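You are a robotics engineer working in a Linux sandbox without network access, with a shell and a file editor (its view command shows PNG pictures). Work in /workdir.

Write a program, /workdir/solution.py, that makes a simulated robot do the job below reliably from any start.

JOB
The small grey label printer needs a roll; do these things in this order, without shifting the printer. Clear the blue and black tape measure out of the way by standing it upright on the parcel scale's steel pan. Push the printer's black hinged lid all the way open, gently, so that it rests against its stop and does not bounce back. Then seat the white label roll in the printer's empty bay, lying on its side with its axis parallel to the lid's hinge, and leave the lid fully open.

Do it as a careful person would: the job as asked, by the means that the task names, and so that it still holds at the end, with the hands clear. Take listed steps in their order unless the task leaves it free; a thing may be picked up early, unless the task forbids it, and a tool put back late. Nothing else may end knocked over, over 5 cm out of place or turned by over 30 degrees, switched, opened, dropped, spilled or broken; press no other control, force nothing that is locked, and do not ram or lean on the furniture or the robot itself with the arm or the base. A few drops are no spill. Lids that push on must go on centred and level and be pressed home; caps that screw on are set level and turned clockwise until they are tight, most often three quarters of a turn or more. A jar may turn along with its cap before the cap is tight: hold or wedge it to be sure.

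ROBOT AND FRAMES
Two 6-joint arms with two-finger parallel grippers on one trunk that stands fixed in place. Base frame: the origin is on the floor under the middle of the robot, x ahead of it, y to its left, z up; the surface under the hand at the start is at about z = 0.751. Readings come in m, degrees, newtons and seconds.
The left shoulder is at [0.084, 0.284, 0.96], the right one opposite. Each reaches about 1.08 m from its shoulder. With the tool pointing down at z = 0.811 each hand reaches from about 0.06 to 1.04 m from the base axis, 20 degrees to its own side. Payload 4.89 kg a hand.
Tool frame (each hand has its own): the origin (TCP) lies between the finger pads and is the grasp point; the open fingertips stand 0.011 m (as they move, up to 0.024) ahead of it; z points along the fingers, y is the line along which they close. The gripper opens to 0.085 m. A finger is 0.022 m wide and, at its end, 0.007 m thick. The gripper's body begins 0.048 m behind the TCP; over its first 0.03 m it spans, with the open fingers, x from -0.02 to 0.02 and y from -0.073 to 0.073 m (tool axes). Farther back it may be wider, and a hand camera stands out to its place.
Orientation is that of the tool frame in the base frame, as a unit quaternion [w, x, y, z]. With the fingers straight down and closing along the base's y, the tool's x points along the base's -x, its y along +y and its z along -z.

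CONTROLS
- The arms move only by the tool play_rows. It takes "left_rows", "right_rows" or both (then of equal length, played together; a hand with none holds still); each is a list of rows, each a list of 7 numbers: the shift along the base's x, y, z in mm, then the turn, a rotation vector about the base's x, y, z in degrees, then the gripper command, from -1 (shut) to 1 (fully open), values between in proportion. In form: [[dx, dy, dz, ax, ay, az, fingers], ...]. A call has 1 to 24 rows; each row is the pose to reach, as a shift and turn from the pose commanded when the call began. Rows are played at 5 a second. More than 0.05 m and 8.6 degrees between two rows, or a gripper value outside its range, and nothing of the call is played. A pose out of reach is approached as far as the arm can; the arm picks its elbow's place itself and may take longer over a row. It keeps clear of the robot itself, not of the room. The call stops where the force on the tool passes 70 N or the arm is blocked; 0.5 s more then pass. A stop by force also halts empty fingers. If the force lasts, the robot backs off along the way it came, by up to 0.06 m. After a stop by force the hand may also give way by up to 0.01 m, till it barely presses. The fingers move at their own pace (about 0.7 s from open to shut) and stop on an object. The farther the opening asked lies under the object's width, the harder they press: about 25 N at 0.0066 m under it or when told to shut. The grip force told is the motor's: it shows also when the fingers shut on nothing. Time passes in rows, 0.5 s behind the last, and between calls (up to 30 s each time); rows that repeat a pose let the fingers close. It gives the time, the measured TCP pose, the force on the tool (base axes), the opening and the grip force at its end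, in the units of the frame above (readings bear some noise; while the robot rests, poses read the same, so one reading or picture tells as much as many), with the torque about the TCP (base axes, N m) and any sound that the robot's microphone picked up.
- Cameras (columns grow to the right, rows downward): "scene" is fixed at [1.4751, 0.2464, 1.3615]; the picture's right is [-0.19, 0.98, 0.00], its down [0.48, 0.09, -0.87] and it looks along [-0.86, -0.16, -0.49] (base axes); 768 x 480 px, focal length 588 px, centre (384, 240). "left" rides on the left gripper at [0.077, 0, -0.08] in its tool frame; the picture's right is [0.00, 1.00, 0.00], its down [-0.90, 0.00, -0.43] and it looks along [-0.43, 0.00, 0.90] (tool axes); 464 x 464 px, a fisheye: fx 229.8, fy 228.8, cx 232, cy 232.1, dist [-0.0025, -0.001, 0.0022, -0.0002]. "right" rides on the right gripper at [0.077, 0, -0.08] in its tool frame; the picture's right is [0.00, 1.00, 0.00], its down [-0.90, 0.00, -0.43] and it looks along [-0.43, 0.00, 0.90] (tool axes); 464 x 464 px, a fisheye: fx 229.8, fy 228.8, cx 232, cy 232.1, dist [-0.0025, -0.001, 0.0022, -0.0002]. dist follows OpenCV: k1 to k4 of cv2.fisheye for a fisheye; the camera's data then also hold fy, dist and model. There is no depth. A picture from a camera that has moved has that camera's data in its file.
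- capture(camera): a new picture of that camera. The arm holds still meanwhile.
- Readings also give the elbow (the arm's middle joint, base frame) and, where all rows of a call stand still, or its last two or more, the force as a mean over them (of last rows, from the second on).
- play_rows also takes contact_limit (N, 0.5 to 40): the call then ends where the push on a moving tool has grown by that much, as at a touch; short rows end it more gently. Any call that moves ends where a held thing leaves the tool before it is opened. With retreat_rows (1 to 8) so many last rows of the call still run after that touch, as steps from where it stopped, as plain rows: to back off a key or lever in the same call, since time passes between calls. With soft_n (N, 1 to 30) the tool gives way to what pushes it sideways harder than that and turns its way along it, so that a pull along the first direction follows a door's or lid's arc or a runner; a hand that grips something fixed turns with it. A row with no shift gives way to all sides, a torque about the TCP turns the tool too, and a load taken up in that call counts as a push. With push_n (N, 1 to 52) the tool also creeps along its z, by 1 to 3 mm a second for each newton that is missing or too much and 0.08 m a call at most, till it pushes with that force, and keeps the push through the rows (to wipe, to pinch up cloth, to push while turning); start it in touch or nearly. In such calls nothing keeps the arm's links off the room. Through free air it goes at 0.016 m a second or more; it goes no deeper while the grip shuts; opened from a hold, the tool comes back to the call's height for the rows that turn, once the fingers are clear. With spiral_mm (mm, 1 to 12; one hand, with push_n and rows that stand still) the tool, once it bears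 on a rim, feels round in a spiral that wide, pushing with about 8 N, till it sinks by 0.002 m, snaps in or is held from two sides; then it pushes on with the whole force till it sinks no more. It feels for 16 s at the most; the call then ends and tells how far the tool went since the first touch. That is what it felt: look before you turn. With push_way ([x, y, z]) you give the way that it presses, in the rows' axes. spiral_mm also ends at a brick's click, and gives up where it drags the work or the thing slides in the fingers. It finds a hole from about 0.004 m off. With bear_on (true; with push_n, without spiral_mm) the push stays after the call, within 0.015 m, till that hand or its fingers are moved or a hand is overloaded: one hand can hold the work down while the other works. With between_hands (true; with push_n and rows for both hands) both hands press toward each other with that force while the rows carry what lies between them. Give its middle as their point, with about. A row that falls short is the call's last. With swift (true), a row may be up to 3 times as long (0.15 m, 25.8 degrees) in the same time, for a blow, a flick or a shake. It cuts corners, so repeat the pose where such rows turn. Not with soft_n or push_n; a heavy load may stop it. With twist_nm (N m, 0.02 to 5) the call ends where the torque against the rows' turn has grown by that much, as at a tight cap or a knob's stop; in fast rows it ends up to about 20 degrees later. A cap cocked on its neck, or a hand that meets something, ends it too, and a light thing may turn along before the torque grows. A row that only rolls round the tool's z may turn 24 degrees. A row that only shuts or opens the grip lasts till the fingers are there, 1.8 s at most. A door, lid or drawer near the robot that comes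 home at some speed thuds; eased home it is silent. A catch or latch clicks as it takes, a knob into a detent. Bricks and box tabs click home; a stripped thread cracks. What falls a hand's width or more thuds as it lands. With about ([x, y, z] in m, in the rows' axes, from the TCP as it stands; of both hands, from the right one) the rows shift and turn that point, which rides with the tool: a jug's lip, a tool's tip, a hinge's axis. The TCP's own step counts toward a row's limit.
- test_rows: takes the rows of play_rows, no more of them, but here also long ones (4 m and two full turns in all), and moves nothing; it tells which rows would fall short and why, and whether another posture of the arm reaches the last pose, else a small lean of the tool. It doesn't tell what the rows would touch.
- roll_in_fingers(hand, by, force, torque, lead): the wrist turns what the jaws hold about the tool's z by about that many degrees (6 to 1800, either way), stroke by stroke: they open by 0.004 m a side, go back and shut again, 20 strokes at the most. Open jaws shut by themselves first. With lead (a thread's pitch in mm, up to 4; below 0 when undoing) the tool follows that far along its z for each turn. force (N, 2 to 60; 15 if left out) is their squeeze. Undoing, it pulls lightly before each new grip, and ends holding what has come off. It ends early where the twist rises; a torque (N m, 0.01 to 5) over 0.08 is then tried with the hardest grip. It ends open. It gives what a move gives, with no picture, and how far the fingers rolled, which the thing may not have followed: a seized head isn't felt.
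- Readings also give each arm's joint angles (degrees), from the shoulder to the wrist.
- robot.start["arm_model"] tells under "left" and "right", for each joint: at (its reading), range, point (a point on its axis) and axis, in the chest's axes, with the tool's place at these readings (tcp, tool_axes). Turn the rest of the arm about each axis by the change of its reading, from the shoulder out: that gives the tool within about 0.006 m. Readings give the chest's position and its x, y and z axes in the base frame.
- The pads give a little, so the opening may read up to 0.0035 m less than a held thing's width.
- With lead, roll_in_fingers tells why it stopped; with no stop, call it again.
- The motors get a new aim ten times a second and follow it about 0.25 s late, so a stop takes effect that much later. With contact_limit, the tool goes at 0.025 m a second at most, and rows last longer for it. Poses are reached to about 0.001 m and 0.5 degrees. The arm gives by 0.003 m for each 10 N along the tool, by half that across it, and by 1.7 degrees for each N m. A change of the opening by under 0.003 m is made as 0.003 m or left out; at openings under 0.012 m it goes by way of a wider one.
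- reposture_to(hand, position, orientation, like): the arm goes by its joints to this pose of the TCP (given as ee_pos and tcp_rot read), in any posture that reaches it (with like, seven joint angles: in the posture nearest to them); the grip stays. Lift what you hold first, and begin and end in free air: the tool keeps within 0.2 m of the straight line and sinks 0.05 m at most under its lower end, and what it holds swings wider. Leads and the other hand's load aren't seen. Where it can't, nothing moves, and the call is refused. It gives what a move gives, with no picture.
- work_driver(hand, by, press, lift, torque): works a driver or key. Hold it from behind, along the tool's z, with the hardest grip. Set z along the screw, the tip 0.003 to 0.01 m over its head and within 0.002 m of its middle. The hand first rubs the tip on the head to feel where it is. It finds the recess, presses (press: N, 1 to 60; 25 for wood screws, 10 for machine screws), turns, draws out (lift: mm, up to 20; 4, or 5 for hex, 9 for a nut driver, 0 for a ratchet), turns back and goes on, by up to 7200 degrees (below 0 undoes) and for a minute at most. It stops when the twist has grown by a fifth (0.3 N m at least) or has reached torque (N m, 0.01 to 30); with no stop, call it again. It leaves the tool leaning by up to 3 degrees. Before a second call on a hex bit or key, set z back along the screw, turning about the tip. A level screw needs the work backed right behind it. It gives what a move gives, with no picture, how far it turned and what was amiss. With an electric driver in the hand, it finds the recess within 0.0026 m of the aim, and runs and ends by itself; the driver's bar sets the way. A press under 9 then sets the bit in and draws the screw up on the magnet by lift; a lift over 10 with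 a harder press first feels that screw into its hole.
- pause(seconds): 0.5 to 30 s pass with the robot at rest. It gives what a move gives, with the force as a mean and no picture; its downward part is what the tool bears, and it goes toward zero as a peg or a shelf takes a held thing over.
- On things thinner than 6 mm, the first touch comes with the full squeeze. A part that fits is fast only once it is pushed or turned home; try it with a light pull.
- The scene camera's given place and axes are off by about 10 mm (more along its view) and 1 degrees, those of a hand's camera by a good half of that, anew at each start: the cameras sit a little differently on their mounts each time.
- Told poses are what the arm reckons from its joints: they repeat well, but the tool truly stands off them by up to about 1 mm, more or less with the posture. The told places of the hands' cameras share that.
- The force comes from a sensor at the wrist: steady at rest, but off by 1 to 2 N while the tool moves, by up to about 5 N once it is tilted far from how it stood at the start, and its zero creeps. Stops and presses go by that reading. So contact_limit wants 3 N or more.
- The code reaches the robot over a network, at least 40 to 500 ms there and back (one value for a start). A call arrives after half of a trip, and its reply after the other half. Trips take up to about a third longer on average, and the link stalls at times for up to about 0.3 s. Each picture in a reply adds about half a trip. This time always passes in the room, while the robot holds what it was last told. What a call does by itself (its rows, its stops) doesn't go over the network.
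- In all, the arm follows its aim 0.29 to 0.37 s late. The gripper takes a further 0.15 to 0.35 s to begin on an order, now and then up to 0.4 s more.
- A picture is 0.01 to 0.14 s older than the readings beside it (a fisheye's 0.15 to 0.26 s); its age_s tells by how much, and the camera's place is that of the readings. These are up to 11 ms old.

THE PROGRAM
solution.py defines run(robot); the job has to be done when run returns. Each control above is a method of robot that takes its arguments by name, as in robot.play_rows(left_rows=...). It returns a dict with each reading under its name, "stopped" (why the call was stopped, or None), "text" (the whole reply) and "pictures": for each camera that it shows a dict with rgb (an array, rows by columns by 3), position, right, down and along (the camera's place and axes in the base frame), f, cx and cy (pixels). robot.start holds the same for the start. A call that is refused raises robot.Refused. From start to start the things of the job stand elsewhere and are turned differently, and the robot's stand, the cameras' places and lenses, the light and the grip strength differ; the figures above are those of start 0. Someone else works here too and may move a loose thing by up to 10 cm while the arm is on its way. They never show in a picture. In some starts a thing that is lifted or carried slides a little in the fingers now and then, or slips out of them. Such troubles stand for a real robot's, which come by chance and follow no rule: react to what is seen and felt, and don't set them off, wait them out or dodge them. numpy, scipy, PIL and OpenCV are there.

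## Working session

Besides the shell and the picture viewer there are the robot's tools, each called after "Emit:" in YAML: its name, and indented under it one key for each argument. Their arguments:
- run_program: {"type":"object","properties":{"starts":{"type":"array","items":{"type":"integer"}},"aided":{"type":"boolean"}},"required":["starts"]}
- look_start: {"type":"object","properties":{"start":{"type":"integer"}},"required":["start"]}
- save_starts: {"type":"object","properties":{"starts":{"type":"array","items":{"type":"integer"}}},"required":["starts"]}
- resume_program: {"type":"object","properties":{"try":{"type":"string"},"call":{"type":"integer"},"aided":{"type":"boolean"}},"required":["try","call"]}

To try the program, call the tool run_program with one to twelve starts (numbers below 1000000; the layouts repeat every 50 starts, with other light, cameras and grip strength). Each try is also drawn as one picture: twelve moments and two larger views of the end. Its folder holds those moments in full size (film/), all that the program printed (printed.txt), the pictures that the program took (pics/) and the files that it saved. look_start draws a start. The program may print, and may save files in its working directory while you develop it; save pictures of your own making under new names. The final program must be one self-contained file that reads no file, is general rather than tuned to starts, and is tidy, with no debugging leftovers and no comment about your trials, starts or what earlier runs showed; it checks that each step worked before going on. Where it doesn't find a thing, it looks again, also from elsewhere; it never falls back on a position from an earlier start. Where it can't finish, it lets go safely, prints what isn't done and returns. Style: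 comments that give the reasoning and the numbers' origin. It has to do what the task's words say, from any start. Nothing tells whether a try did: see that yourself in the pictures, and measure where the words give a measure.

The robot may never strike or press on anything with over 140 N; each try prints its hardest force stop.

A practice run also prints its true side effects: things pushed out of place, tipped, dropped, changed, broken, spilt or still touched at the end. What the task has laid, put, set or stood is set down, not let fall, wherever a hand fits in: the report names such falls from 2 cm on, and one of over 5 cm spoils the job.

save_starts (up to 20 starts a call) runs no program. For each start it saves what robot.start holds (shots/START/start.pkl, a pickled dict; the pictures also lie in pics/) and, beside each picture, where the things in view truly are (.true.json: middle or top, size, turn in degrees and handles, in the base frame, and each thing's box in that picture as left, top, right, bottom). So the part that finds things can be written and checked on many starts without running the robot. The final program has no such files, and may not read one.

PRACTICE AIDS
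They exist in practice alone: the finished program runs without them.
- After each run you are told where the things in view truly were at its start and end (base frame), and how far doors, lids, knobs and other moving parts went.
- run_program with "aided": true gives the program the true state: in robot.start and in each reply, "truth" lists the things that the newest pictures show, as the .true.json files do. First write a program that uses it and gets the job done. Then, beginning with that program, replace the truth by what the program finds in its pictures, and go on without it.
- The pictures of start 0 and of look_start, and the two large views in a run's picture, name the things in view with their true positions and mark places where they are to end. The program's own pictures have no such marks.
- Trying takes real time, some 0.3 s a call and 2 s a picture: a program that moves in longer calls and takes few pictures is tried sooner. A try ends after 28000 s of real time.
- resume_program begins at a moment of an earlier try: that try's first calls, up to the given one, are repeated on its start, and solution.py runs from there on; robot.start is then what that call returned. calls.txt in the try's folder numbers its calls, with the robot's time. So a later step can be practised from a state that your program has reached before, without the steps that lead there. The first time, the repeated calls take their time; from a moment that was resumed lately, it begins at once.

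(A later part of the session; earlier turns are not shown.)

```bash
cd /workdir && ls && wc -l src/*.py && cat src/f_job.py
```

```text
b1.py
brief.py
build.sh
calls.py
data.py
dev.py
e_tmp.py
ed.py
final_v1.py
m.png
mk.sh
mkdrop.py
mkreplay.py
mkresume.py
mont.py
o0.txt
o1.txt
off.py
pics
rel.py
runs
shots
solution.py
src
src_v1
src_v2
src_v3
src_v4
src_v5
src_v6
src_v7
start0
summ.py
summ2.py
t1.py
t10.py
t11.py
t12.py
t13.py
t14.py
t2.py
t20.py
t21.py
t22.py
t23.py
t24.py
t25.py
t26.py
t27.py
t28.py
t29.py
t3.py
t30.py
t31.py
t32.py
t33.py
t34.py
t4.py
t40.py
t41.py
t42.py
t43.py
t44.py
t45.py
t46.py
t47.py
t48.py
t49.py
t5.py
t50.py
t51.py
t52.py
t53.py
t54.py
t55.py
t56.py
t57.py
t58.py
t59.py
t6.py
t60.py
t61.py
t62.py
t63.py
t64.py
t65.py
t66.py
t67.py
t68.py
t69.py
t7.py
t70.py
t71.py
t72.py
t73.py
t74.py
t75.py
t8.py
t9.py
tapeset.py
v
    75 src/a_geom.py
     7 src/a_head.py
    64 src/a_model.py
   115 src/b_printer.py
   125 src/b_see.py
   205 src/b_things.py
   100 src/c_arm.py
   181 src/d_move.py
   171 src/e_plan.py
   412 src/f_job.py
   151 src/old_b_see.py
    14 src/x1.py
    28 src/x10.py
    19 src/x2.py
    25 src/x3.py
    22 src/x4.py
    18 src/x5.py
    41 src/x6.py
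    11 src/x7.py
    12 src/x8.py
    33 src/x9.py
    42 src/x_common.py
    29 src/y1.py
    50 src/z_dev.py
  1950 total


# ---------------------------------------------------------------- the job

TRIES = 20  # at one step; a thing that is moved or slips out costs one
TOUR = (-0.18, -0.33), (-0.5, -0.3), (-0.45, 0), (-0.15, 0.08), (0.1, 0), (-0.6, -0.55)  # looks (u, v) that cover the bench


class Job:
    def __init__(self, robot):
        self.robot, self.room = robot, Room()
        self.hands = left, right = [Hand(robot, side, self.room) for side in ("left", "right")]
        left.other, right.other = right, left
        self.hand = left
        self.quirks = {name: Quirks() for name in ("scene", "left", "right")}
        self.tape, self.roll = Tape(), Roll()
        self.last_seen = {}  # by a loose thing's name: where it was last seen, put or lost
        self.lid_touched = self.stop_felt = False

    # ------------------------------------------------------------ looking

    def view(self, camera=None):
        camera = camera or self.hand.side
        return View(self.robot.capture(camera=camera)["pictures"][camera], self.quirks[camera])

    def look(self, target, distance, earlier, least=0.025):
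        """A view of the target, unlike those from the earlier poses; its own pose is added to them."""
        hand = self.hand
        hand.travel((place for farther in (0, 0.06, 0.12)
                     for _, (place,), _ in hand.ranked(viewpoints(target, distance + farther, earlier), least=least)[:16:4]), OPEN)
        earlier.append(hand.aim)
        return self.view()

    def find_printer(self):
        """A first guess of its frame, from the start's pictures or else from looks round high over the bench."""
        views = {name: View(picture, self.quirks[name]) for name, picture in self.robot.start["pictures"].items()}
        lookouts = [(hand, shift((x, y * side, 1.25)) @ turn(Z, heading) @ turn(Y, -25) @ turn(Z, 90 * side) @ DOWN)
                    for heading in (20, -20) for hand, side, x, y in ((self.hands[1], -1, 0.45, 0.12), (self.hands[0], 1, 0.35, 0.15))]
        while True:
            # The hand cameras are nearer and better placed than the scene camera, so they go first.
            guesses = [(name != "scene", merit, frame) for name, view in views.items() for frame, merit in [spot_printer(view)] if merit]
            if guesses:
                self.room.printer = self.room.bench = max(guesses, key=lambda guess: guess[:2])[2]
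                return
            if not lookouts:
                raise Failed("the printer is not to be seen")
            hand, place = lookouts.pop(0)
            hand.travel([place])
            views = {name: self.view(name) for name in (hand.side, "scene")}

    def choose_hand(self):
        """The arm nearer to the printer does the job; the other draws back."""
        rib = apply(self.room.printer, (RIB_U, 0, 0))
        self.hand = min(self.hands, key=lambda hand: np.linalg.norm(hand.arm.base - rib))
        self.draw_back(self.hand.other)

    def draw_back(self, hand):
        """High up and out to its own side. Where there is no way, the hand may as well stay."""
        side = np.sign(hand.arm.base[1])
        rests = [(0.05 * (0.5 - y), [shift((x, side * y, 1.24)) @ DOWN], None) for x in (0.3, 0.42) for y in (0.2, 0.3, 0.4, 0.5)]
        with contextlib.suppress(Failed):
            hand.travel([rest for _, (rest,), _ in hand.ranked(rests, least=0.04)], OPEN)

    def survey(self):
        """Views from several sides fix the printer, and how the camera sits, to under a millimetre."""
        room = self.room
        room.things[Tape.name] = room.printer, (*LID[:4], 0, 0.08)  # until it is seen: anywhere on the lid
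        views, places = [], []
        for aside, distance in ((0, 0.2), (0, 0.15), (-0.07, 0.13), (0.07, 0.13), (0, 0.13), (-0.05, 0.15), (0.05, 0.15), (0, 0.17)):
            view = self.look(apply(room.printer, (-0.16, aside, 0)), distance, places, least=0.03 if views else 0.05)
            view.quirks.mount[:] = 0  # each fit begins anew, so that a poor one does not mislead the next
            guess, merit = spot_printer(view)
            if not merit:  # glare can hide the keys
                continue
            views.append(view)
            room.printer, fitting = fit_printer(views, guess, slice(0, 10))
            room.bench = room.printer
            self.note("survey", fitting)
            if fitting > 260:  # of 60 marks a view
                white = np.median([top_colour(view, room.printer) for view in views], 0)
                views[0].quirks.white = white / white.mean()
                room.swing_lid(0)
                return
        raise Failed("the printer's outline does not fit its pictures")

    def check_printer(self, earlier):
        """Looks whether the printer still stands where it did. Gives the view and the lid's angle."""
        room = self.room
        for _ in range(4):
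            view = self.look(apply(room.printer, (-0.09, 0, 0.02)), 0.17, earlier)
            for guess in (room.printer, spot_printer(view, room.printer[2, 3])[0]):
                frame, fitting = (None, 0) if guess is None else fit_printer([view], guess, slice(7, 10))
                if fitting > 38:
                    if abs(apply(frame - room.printer, corners(LID))).max() > 0.0015:  # less is this one view's error
                        room.printer = frame
                    angle = lid_angle(view, frame)
                    room.swing_lid(angle)
                    self.note("check", fitting, angle)
                    return view, angle
        raise Failed("the printer's outline does not fit its pictures")

    def find_pan(self):
        room, places = self.room, []
        for u, v in ((-0.2, -0.33), (-0.3, -0.3), (-0.12, -0.3), (-0.2, -0.42), (-0.2, -0.2), (-0.35, -0.38), (-0.5, -0.3)):
            target = apply(room.bench, (u, v, PAN_UP - HINGE_UP))
            pan, merit = spot_pan(self.look(target, 0.27, places), target[2])
            self.note("pan", merit, frame=pan, name="scale platter")
            if merit > max(0.58 - 0.02 * len(places), 0.45):  # the steel mirrors the room, which can blot out half its outline
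                room.pan, room.things["scale"] = pan, (pan, SCALE)
                return
        raise Failed("the scale's pan is not to be seen")

    def locate(self, thing, likely):
        """The thing's frame, and three views that agree on it.

        Looks where it was last, or else at the likely place, and then all over the bench.
        """
        room, overviews = self.room, []
        last = self.last_seen.get(thing.name, likely)
        tour = apply(room.bench, [(u, v, -0.06) for u, v in TOUR])
        for target in (last, last, *tour) * 2:
            with contextlib.suppress(Failed):  # a place that the arm cannot look at is passed over
                views = [self.look(target, 0.22, overviews)]
                glimpse, places = thing.spot(views, room.floor, target, 0.35), overviews[-1:]
                self.note("glimpse", frame=glimpse, name=thing.name, views=views, thing=thing)
                while glimpse is not None and len(views) < 5:
                    views.append(self.look(glimpse[:3, 3], 0.14, places))
                    frame = thing.spot(views[-3:], room.floor, glimpse[:3, 3], 0.15) if len(views) > 2 else None
                    if len(views) > 2: self.note("found", frame=frame, name=thing.name, views=views[-3:], thing=thing)
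                    if frame is not None:
                        self.remember(thing, frame)
                        return frame, views[-3:]
        raise Stuck("the %s is not to be seen" % thing.name)

    def remember(self, thing, frame):
        self.room.things[thing.name] = frame, thing.box
        self.last_seen[thing.name] = frame[:3, 3]

    # ------------------------------------------------------------ taking and setting down

    def plan(self, thing, grasps, placings, slack):
        """The best way to take the thing that can end in one of the placings, or None."""
        hand, plans, holds = self.hand, [], set()
        for cost, taking, (hold, width) in hand.ranked(grasps, [thing.name], slack=slack):
            if hold.tobytes() not in holds and all(cost < total for total, _ in plans):
                holds.add(hold.tobytes())
                onward = hand.ranked(placings(hand, hold), (thing.name, "printer", "lid"), start=taking[1])
                plans += [(cost + more, (taking, width, placing, end)) for more, placing, end in onward[:1]]
        return min(plans, key=lambda plan: plan[0])[1] if plans else None

    def move(self, thing, frame, views, grasps, placings, put, stopovers):
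        """One try at bringing the thing to its place. If no hold that it offers will do for that,
        it is laid down in a way that offers a better one. The caller looks what came of it."""
        hand, grasps = self.hand, list(grasps)
        # In a tight spot the hand, which feels its way in, gives up its margin and the 5 mm by which the balls overstate it.
        for slack, (onward, put) in itertools.product((0, 0.007), ((placings, put), (stopovers, self.set_down))):
            plan = self.plan(thing, grasps, onward, slack)
            if plan:
                break
        else:
            raise Failed("the arm has no room or reach to take the %s" % thing.name)
        taking, width, placing, end = plan
        try:
            self.take(thing, frame, views, taking, width)
            hand.carry(placing[0])
            put(*placing[1:3])
            self.remember(thing, end)
        finally:
            if hand.load:
                self.put_back(thing, taking)

    def take(self, thing, frame, views, taking, width):
        """Picks the thing up, if a last look from just above still shows it there."""
        hand, room = self.hand, self.room
        hand.travel(taking[:1], OPEN)
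        view = self.view()
        resting = abs(frame[2, 3] - thing.height(frame) - room.floor(frame[:3, 3])) < 1e-6
        better = thing.refine([*views, view, view], frame, FINE, room.floor if resting else None)
        self.note("near", frame=better, name=thing.name, views=[view], thing=thing)
        if thing.merit(view, better) < 0.8 or apart(better, frame) > 0.008:
            raise Failed("the %s has moved" % thing.name)
        near, grasp, lifted = better @ inverse(frame) @ taking
        if hand.room_left([near, grasp, lifted], slack=0.01).min() < 0:  # a small turn swings the arm far
            near, grasp, lifted = shift((better - frame)[:3, 3]) @ taking
        hand.go(near)
        if not hand.touch(grasp, 0.005, 4) or apart(hand.pose, grasp) < 0.003:
            hand.set_grip(SHUT)
            hand.load = (inverse(grasp) @ better)[:3, 3], thing.radius, width
        self.note("grip", np.degrees(np.arccos(-grasp[2, 2])))
        if not hand.holds():
            hand.set_grip(OPEN)
            hand.go(near)
            raise Failed("the fingers did not get round the %s" % thing.name)
        del room.things[thing.name]
        hand.go(lifted, 0.01)

    def set_down(self, down, away):
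        """Lets go only once the thing is felt to stand."""
        hand = self.hand
        if not hand.touch(raised(-0.015, down), 0.002):
            raise Failed("nothing is felt under the load")
        self.note("down", (hand.pose - down)[2, 3])
        hand.set_grip(OPEN)
        hand.go(raised(max((hand.pose - down)[2, 3], 0), away))

    def put_back(self, thing, taking):
        """After a carry that failed: what is still held goes back where it was taken from."""
        hand = self.hand
        near, grasp, lifted = taking
        with contextlib.suppress(Failed):
            if hand.holds():
                hand.carry(lifted)
                self.set_down(grasp, near)
        self.let_go()
        under = hand.pose[:3, 3] * (1, 1, 0) + (self.room.floor(hand.pose[:3, 3]) + 0.04) * Z
        self.remember(thing, shift(under))

    def let_go(self):
        """Lowers what is still held onto whatever is under it, opens the fingers and draws them back."""
        hand = self.hand
        if hand.load:
            with contextlib.suppress(Failed):
                if hand.holds():
                    hand.touch(raised(-0.3, hand.aim), 0.004)
            hand.set_grip(OPEN)
            hand.touch(hand.aim @ shift(-0.05 * Z), 0.005, 6)

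    # ------------------------------------------------------------ the tape measure

    def clear_tape(self):
        room = self.room
        self.find_pan()
        tape, views = self.locate(self.tape, apply(room.printer, (-0.06, 0, 0.04)))
        # Within 18 degrees of upright it can only be standing on its foot; 45 mm is more than half its length.
        if tape[2, 2] > 0.95 and box_gap(tape[:3, 3], room.pan, (*PAN[:4], -1, 0.1)) < -0.045:
            return True
        self.move(self.tape, tape, views, tape_grasps(tape), tape_placings, self.set_down, tape_stopovers)
        return False

    # ------------------------------------------------------------ the lid

    def unlatch(self):
        """Prises the lid out of its catch, which then holds it ajar."""
        hand, room = self.hand, self.room
        _, (above, pinch, *_), _ = first(hand.ranked(rib_levers(room.printer), ("printer", "lid"), least=0), "take the lid by its rib")
        hand.travel([above], jaws(0.07))
        hand.touch(raised(0.004, pinch), 0.005, 4)
        if not hand.touch(raised(-0.01, pinch), 0.001, 8 if self.lid_touched else 3):  # a lid left ajar is pressed shut first
            hand.go(above)
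            raise Failed("the printer's top is not felt")
        error = (hand.pose - pinch)[2, 3] - (tip(RIB_LENGTH) - tip(hand.gap)) * pinch[2, 2]
        self.note("touch", error, np.degrees(np.arccos(-pinch[2, 2])))
        pinch = raised(error, pinch)
        if not self.lid_touched:  # touch gives the height better than pictures do
            rise = error - hand.gap * abs(pinch[2, 1])  # where the hand leans, the other finger touched first
            room.printer, room.bench = raised(rise, room.printer), raised(rise, room.bench)
        self.lid_touched = True
        for angle in ROCKS:
            far = raised(0.001, rocked(room.printer, pinch, angle))
            hand.go(pinch)
            hand.set_grip(SHUT)
            hand.play(line(pinch, far, step_turn=4.1) + [far] * 2 + [raised(0.003, far)] * 3)
            self.note("rocked")
            pull = hand.force[2]
            hand.set_grip(jaws(0.074))
            self.note("let go", hand.force[2] - pull)
            if hand.force[2] - pull < 4:  # a free lid follows that last lift with about 2 N; a caught one loads it with the printer's front
                break
        hand.go(raised(0.024, far))

    def find_gap(self, hook):
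        """Feels at three heights for the gap under the lid that is ajar. Leaves the fingertip's
        corner where it gets in deepest, and tells how deep that is."""
        hand = self.hand

        def probe(angle):
            hand.go(hook(angle, -0.002))
            hand.touch(hook(angle, 0.005), 0.0005)
            self.note("probe", angle, (hand.pose - hook(angle, 0))[:3, 3] @ (hook(angle, 1) - hook(angle, 0))[:3, 3])
            return (hand.pose - hook(angle, 0))[:3, 3] @ (hook(angle, 1) - hook(angle, 0))[:3, 3]

        depths = {angle: probe(angle) for angle in (LID_AJAR + 0.45, LID_AJAR - 0.45, LID_AJAR)}
        best, depth = max(depths, key=depths.get), depths[LID_AJAR]
        for _ in range(3):
            if depth < depths[best] - 0.0003:
                depth = probe(best)
        return depth

    def sweep_lid(self, start):
        """Gets a fingertip under the lid's edge at that angle, swings the lid up, and eases it against its stop."""
        hand, printer = self.hand, self.room.printer
        self.stop_felt = False
        _, _, hook = first(hand.ranked(lid_sweeps(printer), ("printer", "lid")), "lift the lid")
        hand.travel([raised(0.035, hook(start, -0.012))], OPEN)
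        hand.go(hook(start, -0.012))
        way = []
        if start == LID_AJAR:
            # The corner lifts the lid till that stays up by itself, and drops back to get a deeper hold in free air.
            depth = self.find_gap(hook)
            self.note("entry", depth, hook.args[1:3], np.ravel(hook.args[3:]))
            way = [hook(a, depth + np.interp(a, (5, 15, 45), (0, 0.001, 0.003))) for a in np.arange(start, LID_STAYS, 2)]
            way += [hook(LID_STAYS - back, depth + 0.002) for back in (2, 4, 6)]
            start = LID_STAYS - 8
        way += [hook(a, 0.012) for a in np.r_[start:LID_STOP - 5:2, LID_STOP - 5]]
        stopped = hand.play(way, contact_limit=6)
        self.note("arc %s" % stopped)
        if not stopped:
            free = hand.feel()
            for angle in np.arange(LID_STOP - 4.5, LID_STOP + 4, 0.5):
                hand.play([hook(angle, 0.012)] * 3)
                if (free - hand.force) @ printer[:3, 0] > 2:  # the printer would slide at 8 N
                    self.stop_felt = True
                    break
            self.note("stop", angle)
            hand.go(hook(LID_STOP - 5, 0.012), 0.002)
        hand.go(hand.aim @ shift(-0.05 * Z))

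    def open_lid(self):
        """A picture may be off by 8 degrees, so that the lid lies at its stop has to be felt as well."""
        angle = self.check_printer([])[1]
        if self.stop_felt and angle > LID_STOP - 10:
            return True
        if angle < 20:
            self.unlatch()
        self.sweep_lid(LID_AJAR if angle < 20 else min(angle, LID_STOP) - 15)
        self.room.swing_lid(LID_STOP)
        return False

    # ------------------------------------------------------------ the roll

    def lower_into_bay(self, seat, above):
        """The side guides leave under 10 mm at each end; if the roll lands on one or on the rim, it is tried a little aside."""
        hand = self.hand
        hand.carry(above)
        for aside in ((0, 0), (0, 0.005), (0, -0.005), (-0.004, 0), (0.004, 0), (0, 0.012), (0, -0.012)):
            place = shift(self.room.printer[:3, :2] @ aside) @ seat
            hand.go(raised(0.06, place), 0.01)
            hand.touch(place, 0.004, 3.5)
            self.note("seat", (hand.pose - seat)[2, 3])
            if (hand.pose - place)[2, 3] < 0.003:
                hand.set_grip(jaws(hand.gap + 0.004))  # the bay has no room for more
                hand.go(raised(0.045, place), 0.01)
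                hand.go(above, grip=OPEN)
                return
        hand.go(raised(0.06, place), 0.01)
        hand.go(above)
        raise Failed("the roll does not go down into the bay")

    def look_into_bay(self):
        """From three sides: whether the roll is seated; its frame, if it is in the bay at all; and the views."""
        places = []
        views = [self.check_printer(places)[0] for _ in range(3)]
        seated, roll = self.roll.in_bay(views, self.room.printer)
        self.note("bay", int(seated), frame=roll, name="roll", views=views, thing=self.roll)
        return seated, roll, views

    def seat_roll(self):
        room, roll = self.room, None
        if Roll.name in self.last_seen:  # after a try
            if box_gap(self.last_seen[Roll.name], room.printer, PRINTER) < 0.1:
                seated, roll, views = self.look_into_bay()
                if seated:
                    self.remember(self.roll, roll)
                    return True
            self.see_through(self.open_lid)  # what went wrong may have moved the lid or the printer
        if roll is None:
            roll, views = self.locate(self.roll, apply(room.bench, (-0.5, -0.2, -0.03)))
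        self.remember(self.roll, roll)
        self.move(self.roll, roll, views, roll_grasps(roll), roll_placings, self.lower_into_bay, roll_stopovers)
        return False

    # ------------------------------------------------------------ all of it

    def get_bearings(self):
        if self.room.printer is None:
            self.find_printer()
            self.note("first")
            self.choose_hand()
        self.survey()
        return True

    def see_through(self, step):
        """A step looks whether it is done and tells so; if it is not, it makes one try."""
        trouble = "it does not stay as it is put"
        for _ in range(TRIES):
            try:
                if step():
                    return
            except (Failed, self.robot.Refused) as mishap:
                trouble = str(mishap)
                self.note("TROUBLE %s" % trouble)
        raise Stuck(trouble)

    def run(self):
        steps = [("stand the tape measure on the pan", self.clear_tape), ("open the lid", self.open_lid), ("seat the roll", self.seat_roll)]
        undone = {name for name, _ in steps}
        try:
            self.see_through(self.get_bearings)
            for name, step in steps + steps[1::-1]:  # at the end, the earlier steps must still hold
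                undone.add(name)
                self.see_through(step)
                undone.remove(name)
        except Stuck as trouble:
            print("Giving up: %s. Not done: %s." % (trouble, "; ".join(name for name, _ in steps if name in undone)))
        with contextlib.suppress(self.robot.Refused):
            self.let_go()
            self.draw_back(self.hand)
        self.note("end")


def run(robot):
    Job(robot).run()
```

```bash
cd /workdir && cat src/b_printer.py src/e_plan.py
```

```text
# ---------------------------------------------------------------- finding the printer and the scale

MOUNT_SPREAD = np.array([0.008] * 3 + [0.005] * 3)  # how far off a hand camera may sit (rad, m)
KEYS = np.array([(-0.175, -0.045, 0.0095), (-0.175, 0.045, 0.009)])  # the red switch, the green button
SCALE_SWITCH = np.array([0.127, -0.164, -0.011])  # red as well; from the pan's middle


def key_blobs(view):
    return blobs(view.tint(0) > 0.27, 3), blobs(view.tint(1) > 0.085, 3)


def spot_printer(view, height=BENCH_Z + HINGE_UP):
    """The printer's frame at that height, and its merit (0 if it is not seen).

    Of all red and green blobs that lie the right distance apart, that pair counts which sits on a
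    white top before a dark lid.
    """
    top = np.r_[grid((-0.145, -0.135), np.linspace(-0.065, 0.065, 7), TOP_Z), grid((-0.19, -0.175, -0.16), (-0.012, 0, 0.012), TOP_Z)]
    lid = grid((-0.10, -0.07, -0.04), (-0.06, -0.03, 0, 0.03, 0.06), TOP_Z)
    places = [[view.on_level(c, height + key[2]) for c, _ in found] for found, key in zip(key_blobs(view), KEYS)]
    best = None, 0
    for red, green in itertools.product(*places):
        ratio = complex(*(green - red)[:2]) / complex(*(KEYS[1] - KEYS[0])[:2])
        if abs(abs(ratio) - 1) > 0.155:
            continue
        frame = shift((red + green) / 2) @ turn(Z, np.angle(ratio, deg=True)) @ shift(-KEYS.mean(0))
        light, shade = (view.colour(apply(frame, points)) for points in (top, lid))
        level = np.percentile(light.min(-1), 75)
        merit = min(np.mean((light.min(-1) > 0.68 * light.max(-1)) & (light.min(-1) > max(0.75 * level, 50))),
                    np.mean(shade.mean(-1) < 0.7 * level))
        if merit > max(best[1], 0.55):
            best = frame, merit
    return best


def top_colour(view, printer):
    """How white looks in this view."""
    return np.median(view.colour(apply(printer, grid([-0.14], np.linspace(-0.06, 0.06, 7), TOP_Z))), 0)


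def spot_pan(view, height):
    """Of all pans that have their switch on a red blob: that whose bright steel shows the most of
    its outline, and the share that it shows."""
    rim = np.r_[grid(PAN[0:2], np.linspace(-0.11, 0.11, 8), 0), grid(np.linspace(-0.165, 0.165, 12), PAN[2:4], 0)]
    outward = 0.015 * np.trunc(rim / (PAN[1], PAN[3], 1))
    turns = np.array([turn(Z, yaw) @ shift(-SCALE_SWITCH) for yaw in range(0, 360, 2)])
    best = None, 0
    for middle, _ in key_blobs(view)[0]:
        frames = shift(view.on_level(middle, height + SCALE_SWITCH[2])) @ turns
        brighter = contrast(view, view.smooth.min(-1), placed(frames, rim - outward), placed(frames, rim + outward))
        shares = np.minimum(brighter / 0.3, 1).mean(1)
        if shares.max() > best[1]:
            best = frames[shares.argmax()], shares.max()
    return best


def printer_marks(view, frame, slack):
    """What a view shows of the printer within slack (m) of that frame: its keys and its white top's edges."""
    scale = view.focal[0] / np.linalg.norm(apply(frame, KEYS.mean(0)) - view.eye)
    keys = []
    for key, found in zip(KEYS, key_blobs(view)):
        at = view.project(apply(frame, key))
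        near = [(area, c) for c, area in found if np.linalg.norm(c - at) < scale * (slack + 0.004) + 1]
        if near and view.inside(at + 0.018 * scale * unit(at - view.centre)):
            keys.append((key, max(near, key=lambda n: n[0])[1]))
    outline = grid((TOP_FRONT, TOP_REAR), (-TOP_HALF, TOP_HALF), TOP_Z)[[0, 2, 3, 1]]
    edges = []
    if slack < 0.01:
        for a, b in zip(outline, np.roll(outline, -1, 0)):
            points = apply(frame, np.linspace(a, b, 16)[1:-1])
            outward = frame[:3, :3] @ np.cross(unit(b - a), Z)
            pixels, sure, bright = find_edge(view, view.smooth.min(-1), points, outward, max(slack * scale, 2.5))
            sure &= bright > 0.7 * np.percentile(bright, 80)  # not where something hides the white
            if sure.sum() > 3:
                edges.append((a, b, pixels[sure]))
    return keys, edges


def printer_misses(view, frame, marks):
    """By how many pixels the marks miss a printer that stands in that frame."""
    keys, edges = marks
    out = [1.5 * (view.project(apply(frame, key)) - pixel) for key, pixel in keys]
    out += [line_misses(view, apply(frame, [a, b]), pixels) for a, b, pixels in edges]
    return np.concatenate(out) if out else np.zeros(0)


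def fit_printer(views, frame, free):
    """Refines the printer's frame, looking for its marks ever nearer to where they are due.

    free picks what may change, of: the camera's mount (0 to 5; changed in place), the printer's
    height (6), place (7, 8) and turn (9). Also tells how many marks then fit to within a pixel.
    """
    mount = views[0].quirks.mount
    first = np.r_[mount, np.zeros(4)]

    def moved(values):
        state = first.copy()
        state[free] = values
        mount[:] = state[:6]
        return frame @ shift(state[[7, 8, 6]]) @ turn(Z, 100 * state[9])

    def misses(values, marks):
        trial = moved(values)
        return np.concatenate([printer_misses(view, trial, shown) for view, shown in zip(views, marks)])

    def costs(change, marks, leniency):  # marks far off count less, and what the marks leave open stays as it is
        off = misses(values + change, marks)
        return np.r_[off / (1 + off ** 2) ** leniency, 0.5 * mount / MOUNT_SPREAD, 10 * change]

    values = first[free]
    for slack, leniency in ((0.02, 0.25), (0.007, 0.35), (0.004, 0.4), (0.002, 0.4)):
        marks = [printer_marks(view, moved(values), slack) for view in views]
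        values = values + optimize.least_squares(costs, 0 * values, args=(marks, leniency), x_scale=0.004, max_nfev=40).x
    return moved(values), np.sum(abs(misses(values, marks)) < 1)


# ---------------------------------------------------------------- ways to take hold
# Each generator yields (dislike, poses, note). The dislike is counted against the room, in metres,
# that the poses leave round the arm; the note tells the caller what was chosen.

DOWN = turn(Y, 180)  # fingers down, closing along y
HAND_EYE = (0.077, 0, -0.08)
FINGERTIP_HALF = 0.011
FULCRUM = RIB_U - 0.0175  # safely on the white top, with the finger still beside the rib
ROCKS = 14, 20  # degrees of rocking over it: these lift the rib by 4 and 6 mm, and the catch lets go at 3
# The bay is too narrow for the gripper's links, so the roll is let go half-way in and slides the rest
# of the way into its cradle. With the fingertips 15 mm past its middle, it may slide a little unharmed.
ROLL_PAST, ROLL_RELEASE = 0.015, (-0.062, 0, -0.0023)


def tip(opening):
    """How far the fingertips stand ahead of the TCP: they swing on links 57 mm long."""
    return np.sqrt(0.0571 ** 2 - (opening / 2 - 0.005) ** 2) - 0.0325


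def slant(tool):
    """0 with the fingers straight down, 1 with them level."""
    return 1 + tool[2, 2]


def viewpoints(target, distance, earlier):
    """Poses from which the hand camera sees the target clear of the fingers: the more upright,
    and the less like the earlier poses, the better."""
    def traits(look):
        return np.r_[0.3 * look[:3, 0], 0.6 * look[:3, 2], 1.2 * unit(apply(look, HAND_EYE) - target)]

    known = [traits(look) for look in earlier]
    leans = [np.eye(4)] + [turn(apply(turn(Z, way), X), lean) for lean in (12, 24, 36) for way in range(0, 360, 30)]
    for lean, yaw in itertools.product(leans, range(0, 360, 30)):
        look = shift(target) @ lean @ turn(Z, yaw) @ DOWN @ shift((0.25 * distance - 0.06, 0, -distance))
        new = np.linalg.norm(traits(look) - known, axis=1).min() if known else 0
        yield 0.05 * slant(look) - 0.04 * min(new, 1.2), [look], None


def tape_grasps(tape):
    """By its two flat faces, the hand leaning freely in their plane; where that fails, across its rim.

    A tilt out of that plane, which only long reaches need, tips it over its foot's edge into
    line with the pads. The note is the hold: the tool's pose in its frame, and the width.
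    """
    for flip, lean in itertools.product((0, 180), range(-180, 180, 5)):
        hold = turn(Y, lean) @ shift(0.008 * Z) @ turn(Z, flip) @ DOWN
        for tilt in range(-18, 19, 3) if tape[2, 2] > 0.99 and abs(lean) <= 40 else [0]:
            grasp = tape @ about((0, -0.014 * np.sign(tilt), 0.008 - TAPE_FOOT), turn(X, tilt)) @ hold
            eased = about(grasp[:3, 3], turn(tape[:3, 0], 5 * np.sign(tilt))) @ grasp
            yield 0.001 * abs(tilt) + 0.02 * slant(grasp), [eased @ shift(-0.055 * Z), grasp, raised(0.025, eased)], (hold, TAPE_THICK)
    spans = shift((-0.001, 0, -0.005)), turn(Y, 90)  # from end to end; from foot to top
    for span, flip, lean, back in itertools.product(spans, (90, 270), range(-180, 180, 8), (0.009, 0.016)):
        hold = span @ turn(X, lean) @ shift(back * Z) @ turn(Z, flip) @ DOWN
        for tilt in range(-16, 17, 8) if slant(tape @ hold) < 0.5 else ():
            grasp = tape @ hold @ about((back + 0.004) * Z, turn(X, tilt))
            yield 0.09 + 2 * back + 0.002 * abs(tilt), [grasp @ shift(-0.055 * Z), grasp, raised(0.025, grasp)], (hold, TAPE_ACROSS)


def pan_spots(pan, hold, rests):
    """The tape measure's frames well inside the pan, facing any way, and the poses that set it down so."""
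    for rest, yaw in itertools.product(rests, range(0, 360, 20)):
        middle = pan @ turn(Z, yaw) @ shift(Tape.height(rest) * Z) @ rest
        for x, y in itertools.product(np.linspace(-0.09, 0.09, 5), np.linspace(-0.05, 0.05, 3)):
            tape = shift(pan[:3, :2] @ (x, y)) @ middle
            down = tape @ hold
            if slant(down) < 0.85:
                yield tape, [raised(0.03, down), down, down @ shift(-0.07 * Z)]


def tape_placings(hand, hold):
    """Upright, the nearer the pan's middle the better."""
    for tape, poses in pan_spots(hand.room.pan, hold, Tape.rests[:1]):
        yield 0.1 * np.hypot(*(tape - hand.room.pan)[:2, 3]) + 0.02 * slant(poses[1]), poses, tape


def tape_stopovers(hand, hold):
    """On a side, so that the next hold can stand it up: near the arm, and with its top toward
    the free room between the shoulder and the printer."""
    free = (hand.arm.base + hand.room.printer[:3, 3]) / 2
    for tape, poses in pan_spots(hand.room.pan, hold, Tape.rests[1:]):
        far = np.hypot(*(tape[:3, 3] - hand.arm.base)[:2])
        off = np.arccos(unit(tape[:2, 2]) @ unit((free - tape[:3, 3])[:2]))
        yield far + 0.15 * off + 0.02 * slant(poses[1]), poses, tape


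def roll_grasps(roll):
    """Across the roll, the fingertips just past its middle. Where that is out of reach, as when it
    has fallen askew into the bay, the very tips may take it near one end, though not its lower one."""
    frames = [roll @ turn(Z, end) @ turn(X, spin) for end in (0, 180) for spin in range(0, 360, 5)]
    for (along, past, flip), lean in itertools.product(((0, ROLL_PAST, 0), (0.036, 0.006, 0), (0.036, 0.006, 180)), range(-84, 85, 6)):
        hold = shift(along * X) @ turn(Y, lean) @ DOWN @ shift((past - tip(2 * ROLL_RADIUS)) * Z) @ turn(Z, flip)
        for grasp in [frame @ hold for frame in frames if not along or frame[2, 0] > -0.1]:
            if slant(grasp) < 0.6:
                poses = [grasp @ shift(-0.07 * Z), grasp, raised(0.03, grasp)]
                yield 0.06 * slant(grasp) + 0.0006 * abs(lean) + 3 * along, poses, (hold, 2 * ROLL_RADIUS)


def roll_placings(hand, hold):
    """As deep into the bay as the gripper fits, which needs a square hold on the roll's middle.

    The hand leans to the front, away from the open lid, and lines the roll up before it is over the bay.
    Where the elbow needs more room, it leans farther, turning about the bay's front edge.
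    """
    printer = hand.room.printer
    for way, more in itertools.product((90, -90), (0, 4, 8)) if slant(hold) < 0.05 and abs(hold[0, 3]) < 0.01 else ():
        seat = printer @ about((TOP_REAR, 0, TOP_Z), turn(Y, -more)) @ shift(ROLL_RELEASE) @ turn(Y, -13) @ turn(Z, way) @ hold
        before, above = (shift(back * printer[:3, 0]) @ raised(0.09, seat) for back in (-0.11, -0.012))
        yield 0.003 * more, [before, seat, above], printer @ ROLL_SEATED


def roll_stopovers(hand, hold):
    """On its side on the free mat before the printer and the scale, or behind the printer: at the
    nearest place where a fairly upright hand can take it again."""
    room = hand.room
    for u, v in (-0.55, -0.3), (-0.55, -0.2), (-0.55, -0.1), (-0.38, 0.02), (0.18, 0.03):
        spot = apply(room.bench, (u, v, ROLL_RADIUS - HINGE_UP))
        way, reaching = apart(shift(spot), room.things[Roll.name][0]), turn(unit(np.cross(spot - hand.arm.base, Z)), 12)
        for yaw in range(0, 360, 15):
            roll = shift(spot) @ turn(Z, yaw)
            down, again = roll @ hold, about(spot, reaching) @ roll @ DOWN
            yield 0.2 * way + 0.06 * slant(down), [raised(0.035, down), down, down @ shift(-0.08 * Z), again], roll


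def rocked(printer, pinch, angle):
    return printer @ about((FULCRUM, 0, TOP_Z + 0.009), turn(Y, -angle)) @ inverse(printer) @ pinch


def rib_levers(printer):
    """The rib pinched by its ends, one fingertip's front corner resting on the white top before the lid.

    Rocking over that corner prises the lid up against the printer's own body. A plain pull would
    lift the printer where the catch holds more than the printer's 14 N.
    """
    stances = (8, 4, 0), (8, 8, 0), (8, 12, 0), (8, 15, 0), (8, 18, 0.5), (10, 21, 1), (12, 24, 1), (14, 27, 1)
    for side, (yaw, tilt, lean) in itertools.product((1, -1), stances):
        attitude = turn(X, side * lean) @ turn(Z, side * yaw) @ turn(Y, -tilt) @ DOWN
        corner = apply(attitude, (FINGERTIP_HALF, side * 0.032, tip(RIB_LENGTH) + 0.001))
        u = FULCRUM - corner[0]
        for flip in (0, 180):
            pinch = printer @ shift((u, side * (u - RIB_U) * np.tan(np.radians(yaw)), TOP_Z - corner[2])) @ attitude @ turn(Z, flip)
            far = rocked(printer, pinch, ROCKS[-1])
            yield 0.0008 * abs(tilt - 12) + 0.004 * (yaw - 8), [raised(0.025, pinch), pinch, far, raised(0.025, far)], None


def lid_hook(printer, side, flip, low, high, angle, inward):
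    """The open gripper astride the lid's side, a corner of the lower fingertip under the lid and so
    far in from its edge. As the lid rises the hand leans over, swings round to the front, and rolls
    to lay the finger flat against the lid and to keep the upper finger off it.

    low and high are its yaw and lean with the lid half open and upright.
    """
    yaw = np.interp(angle, (45, 90), (low[0], high[0]))
    lean = np.interp(angle, (5, 15, 45, 90), (48, low[1], low[1], high[1]))
    roll = np.interp(angle, (10, 40, 90), (35, 0, -20))
    attitude = turn(Z, -side * yaw) @ turn(X, side * lean) @ turn(Z, side * roll) @ DOWN
    corner = np.array([FINGERTIP_HALF, -side * JAW / 2, tip(JAW)])
    at = apply(turn(Y, angle), (-0.110, side * (inward - LID_HALF), -TOP_Z))
    return printer @ shift(at) @ attitude @ shift(-corner) @ turn(Z, flip)


def lid_sweeps(printer):
    """From either side. The more squarely from the side, the deeper the corner gets into the gap;
    the flatter the finger, the less it wedges the printer aside."""
    highs = (60, 45), (75, 50), (82, 58), (85, 66)
    for side, flip, yaw, lean, high in itertools.product((1, -1), (0, 180), range(45, 71, 5), (48, 54, 60), highs):
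        hook = functools.partial(lid_hook, printer, side, flip, (yaw, lean), high)
        poses = [raised(0.035, hook(0, -0.012)), hook(0, 0), hook(15, 0.003), hook(50, 0.012), hook(LID_STOP + 3, 0.012),
                 hook(LID_STOP - 5, 0.012) @ shift(-0.05 * Z)]
        yield 0.0005 * (yaw - lean) + 0.0002 * abs(high[0] - 75), poses, hook
```

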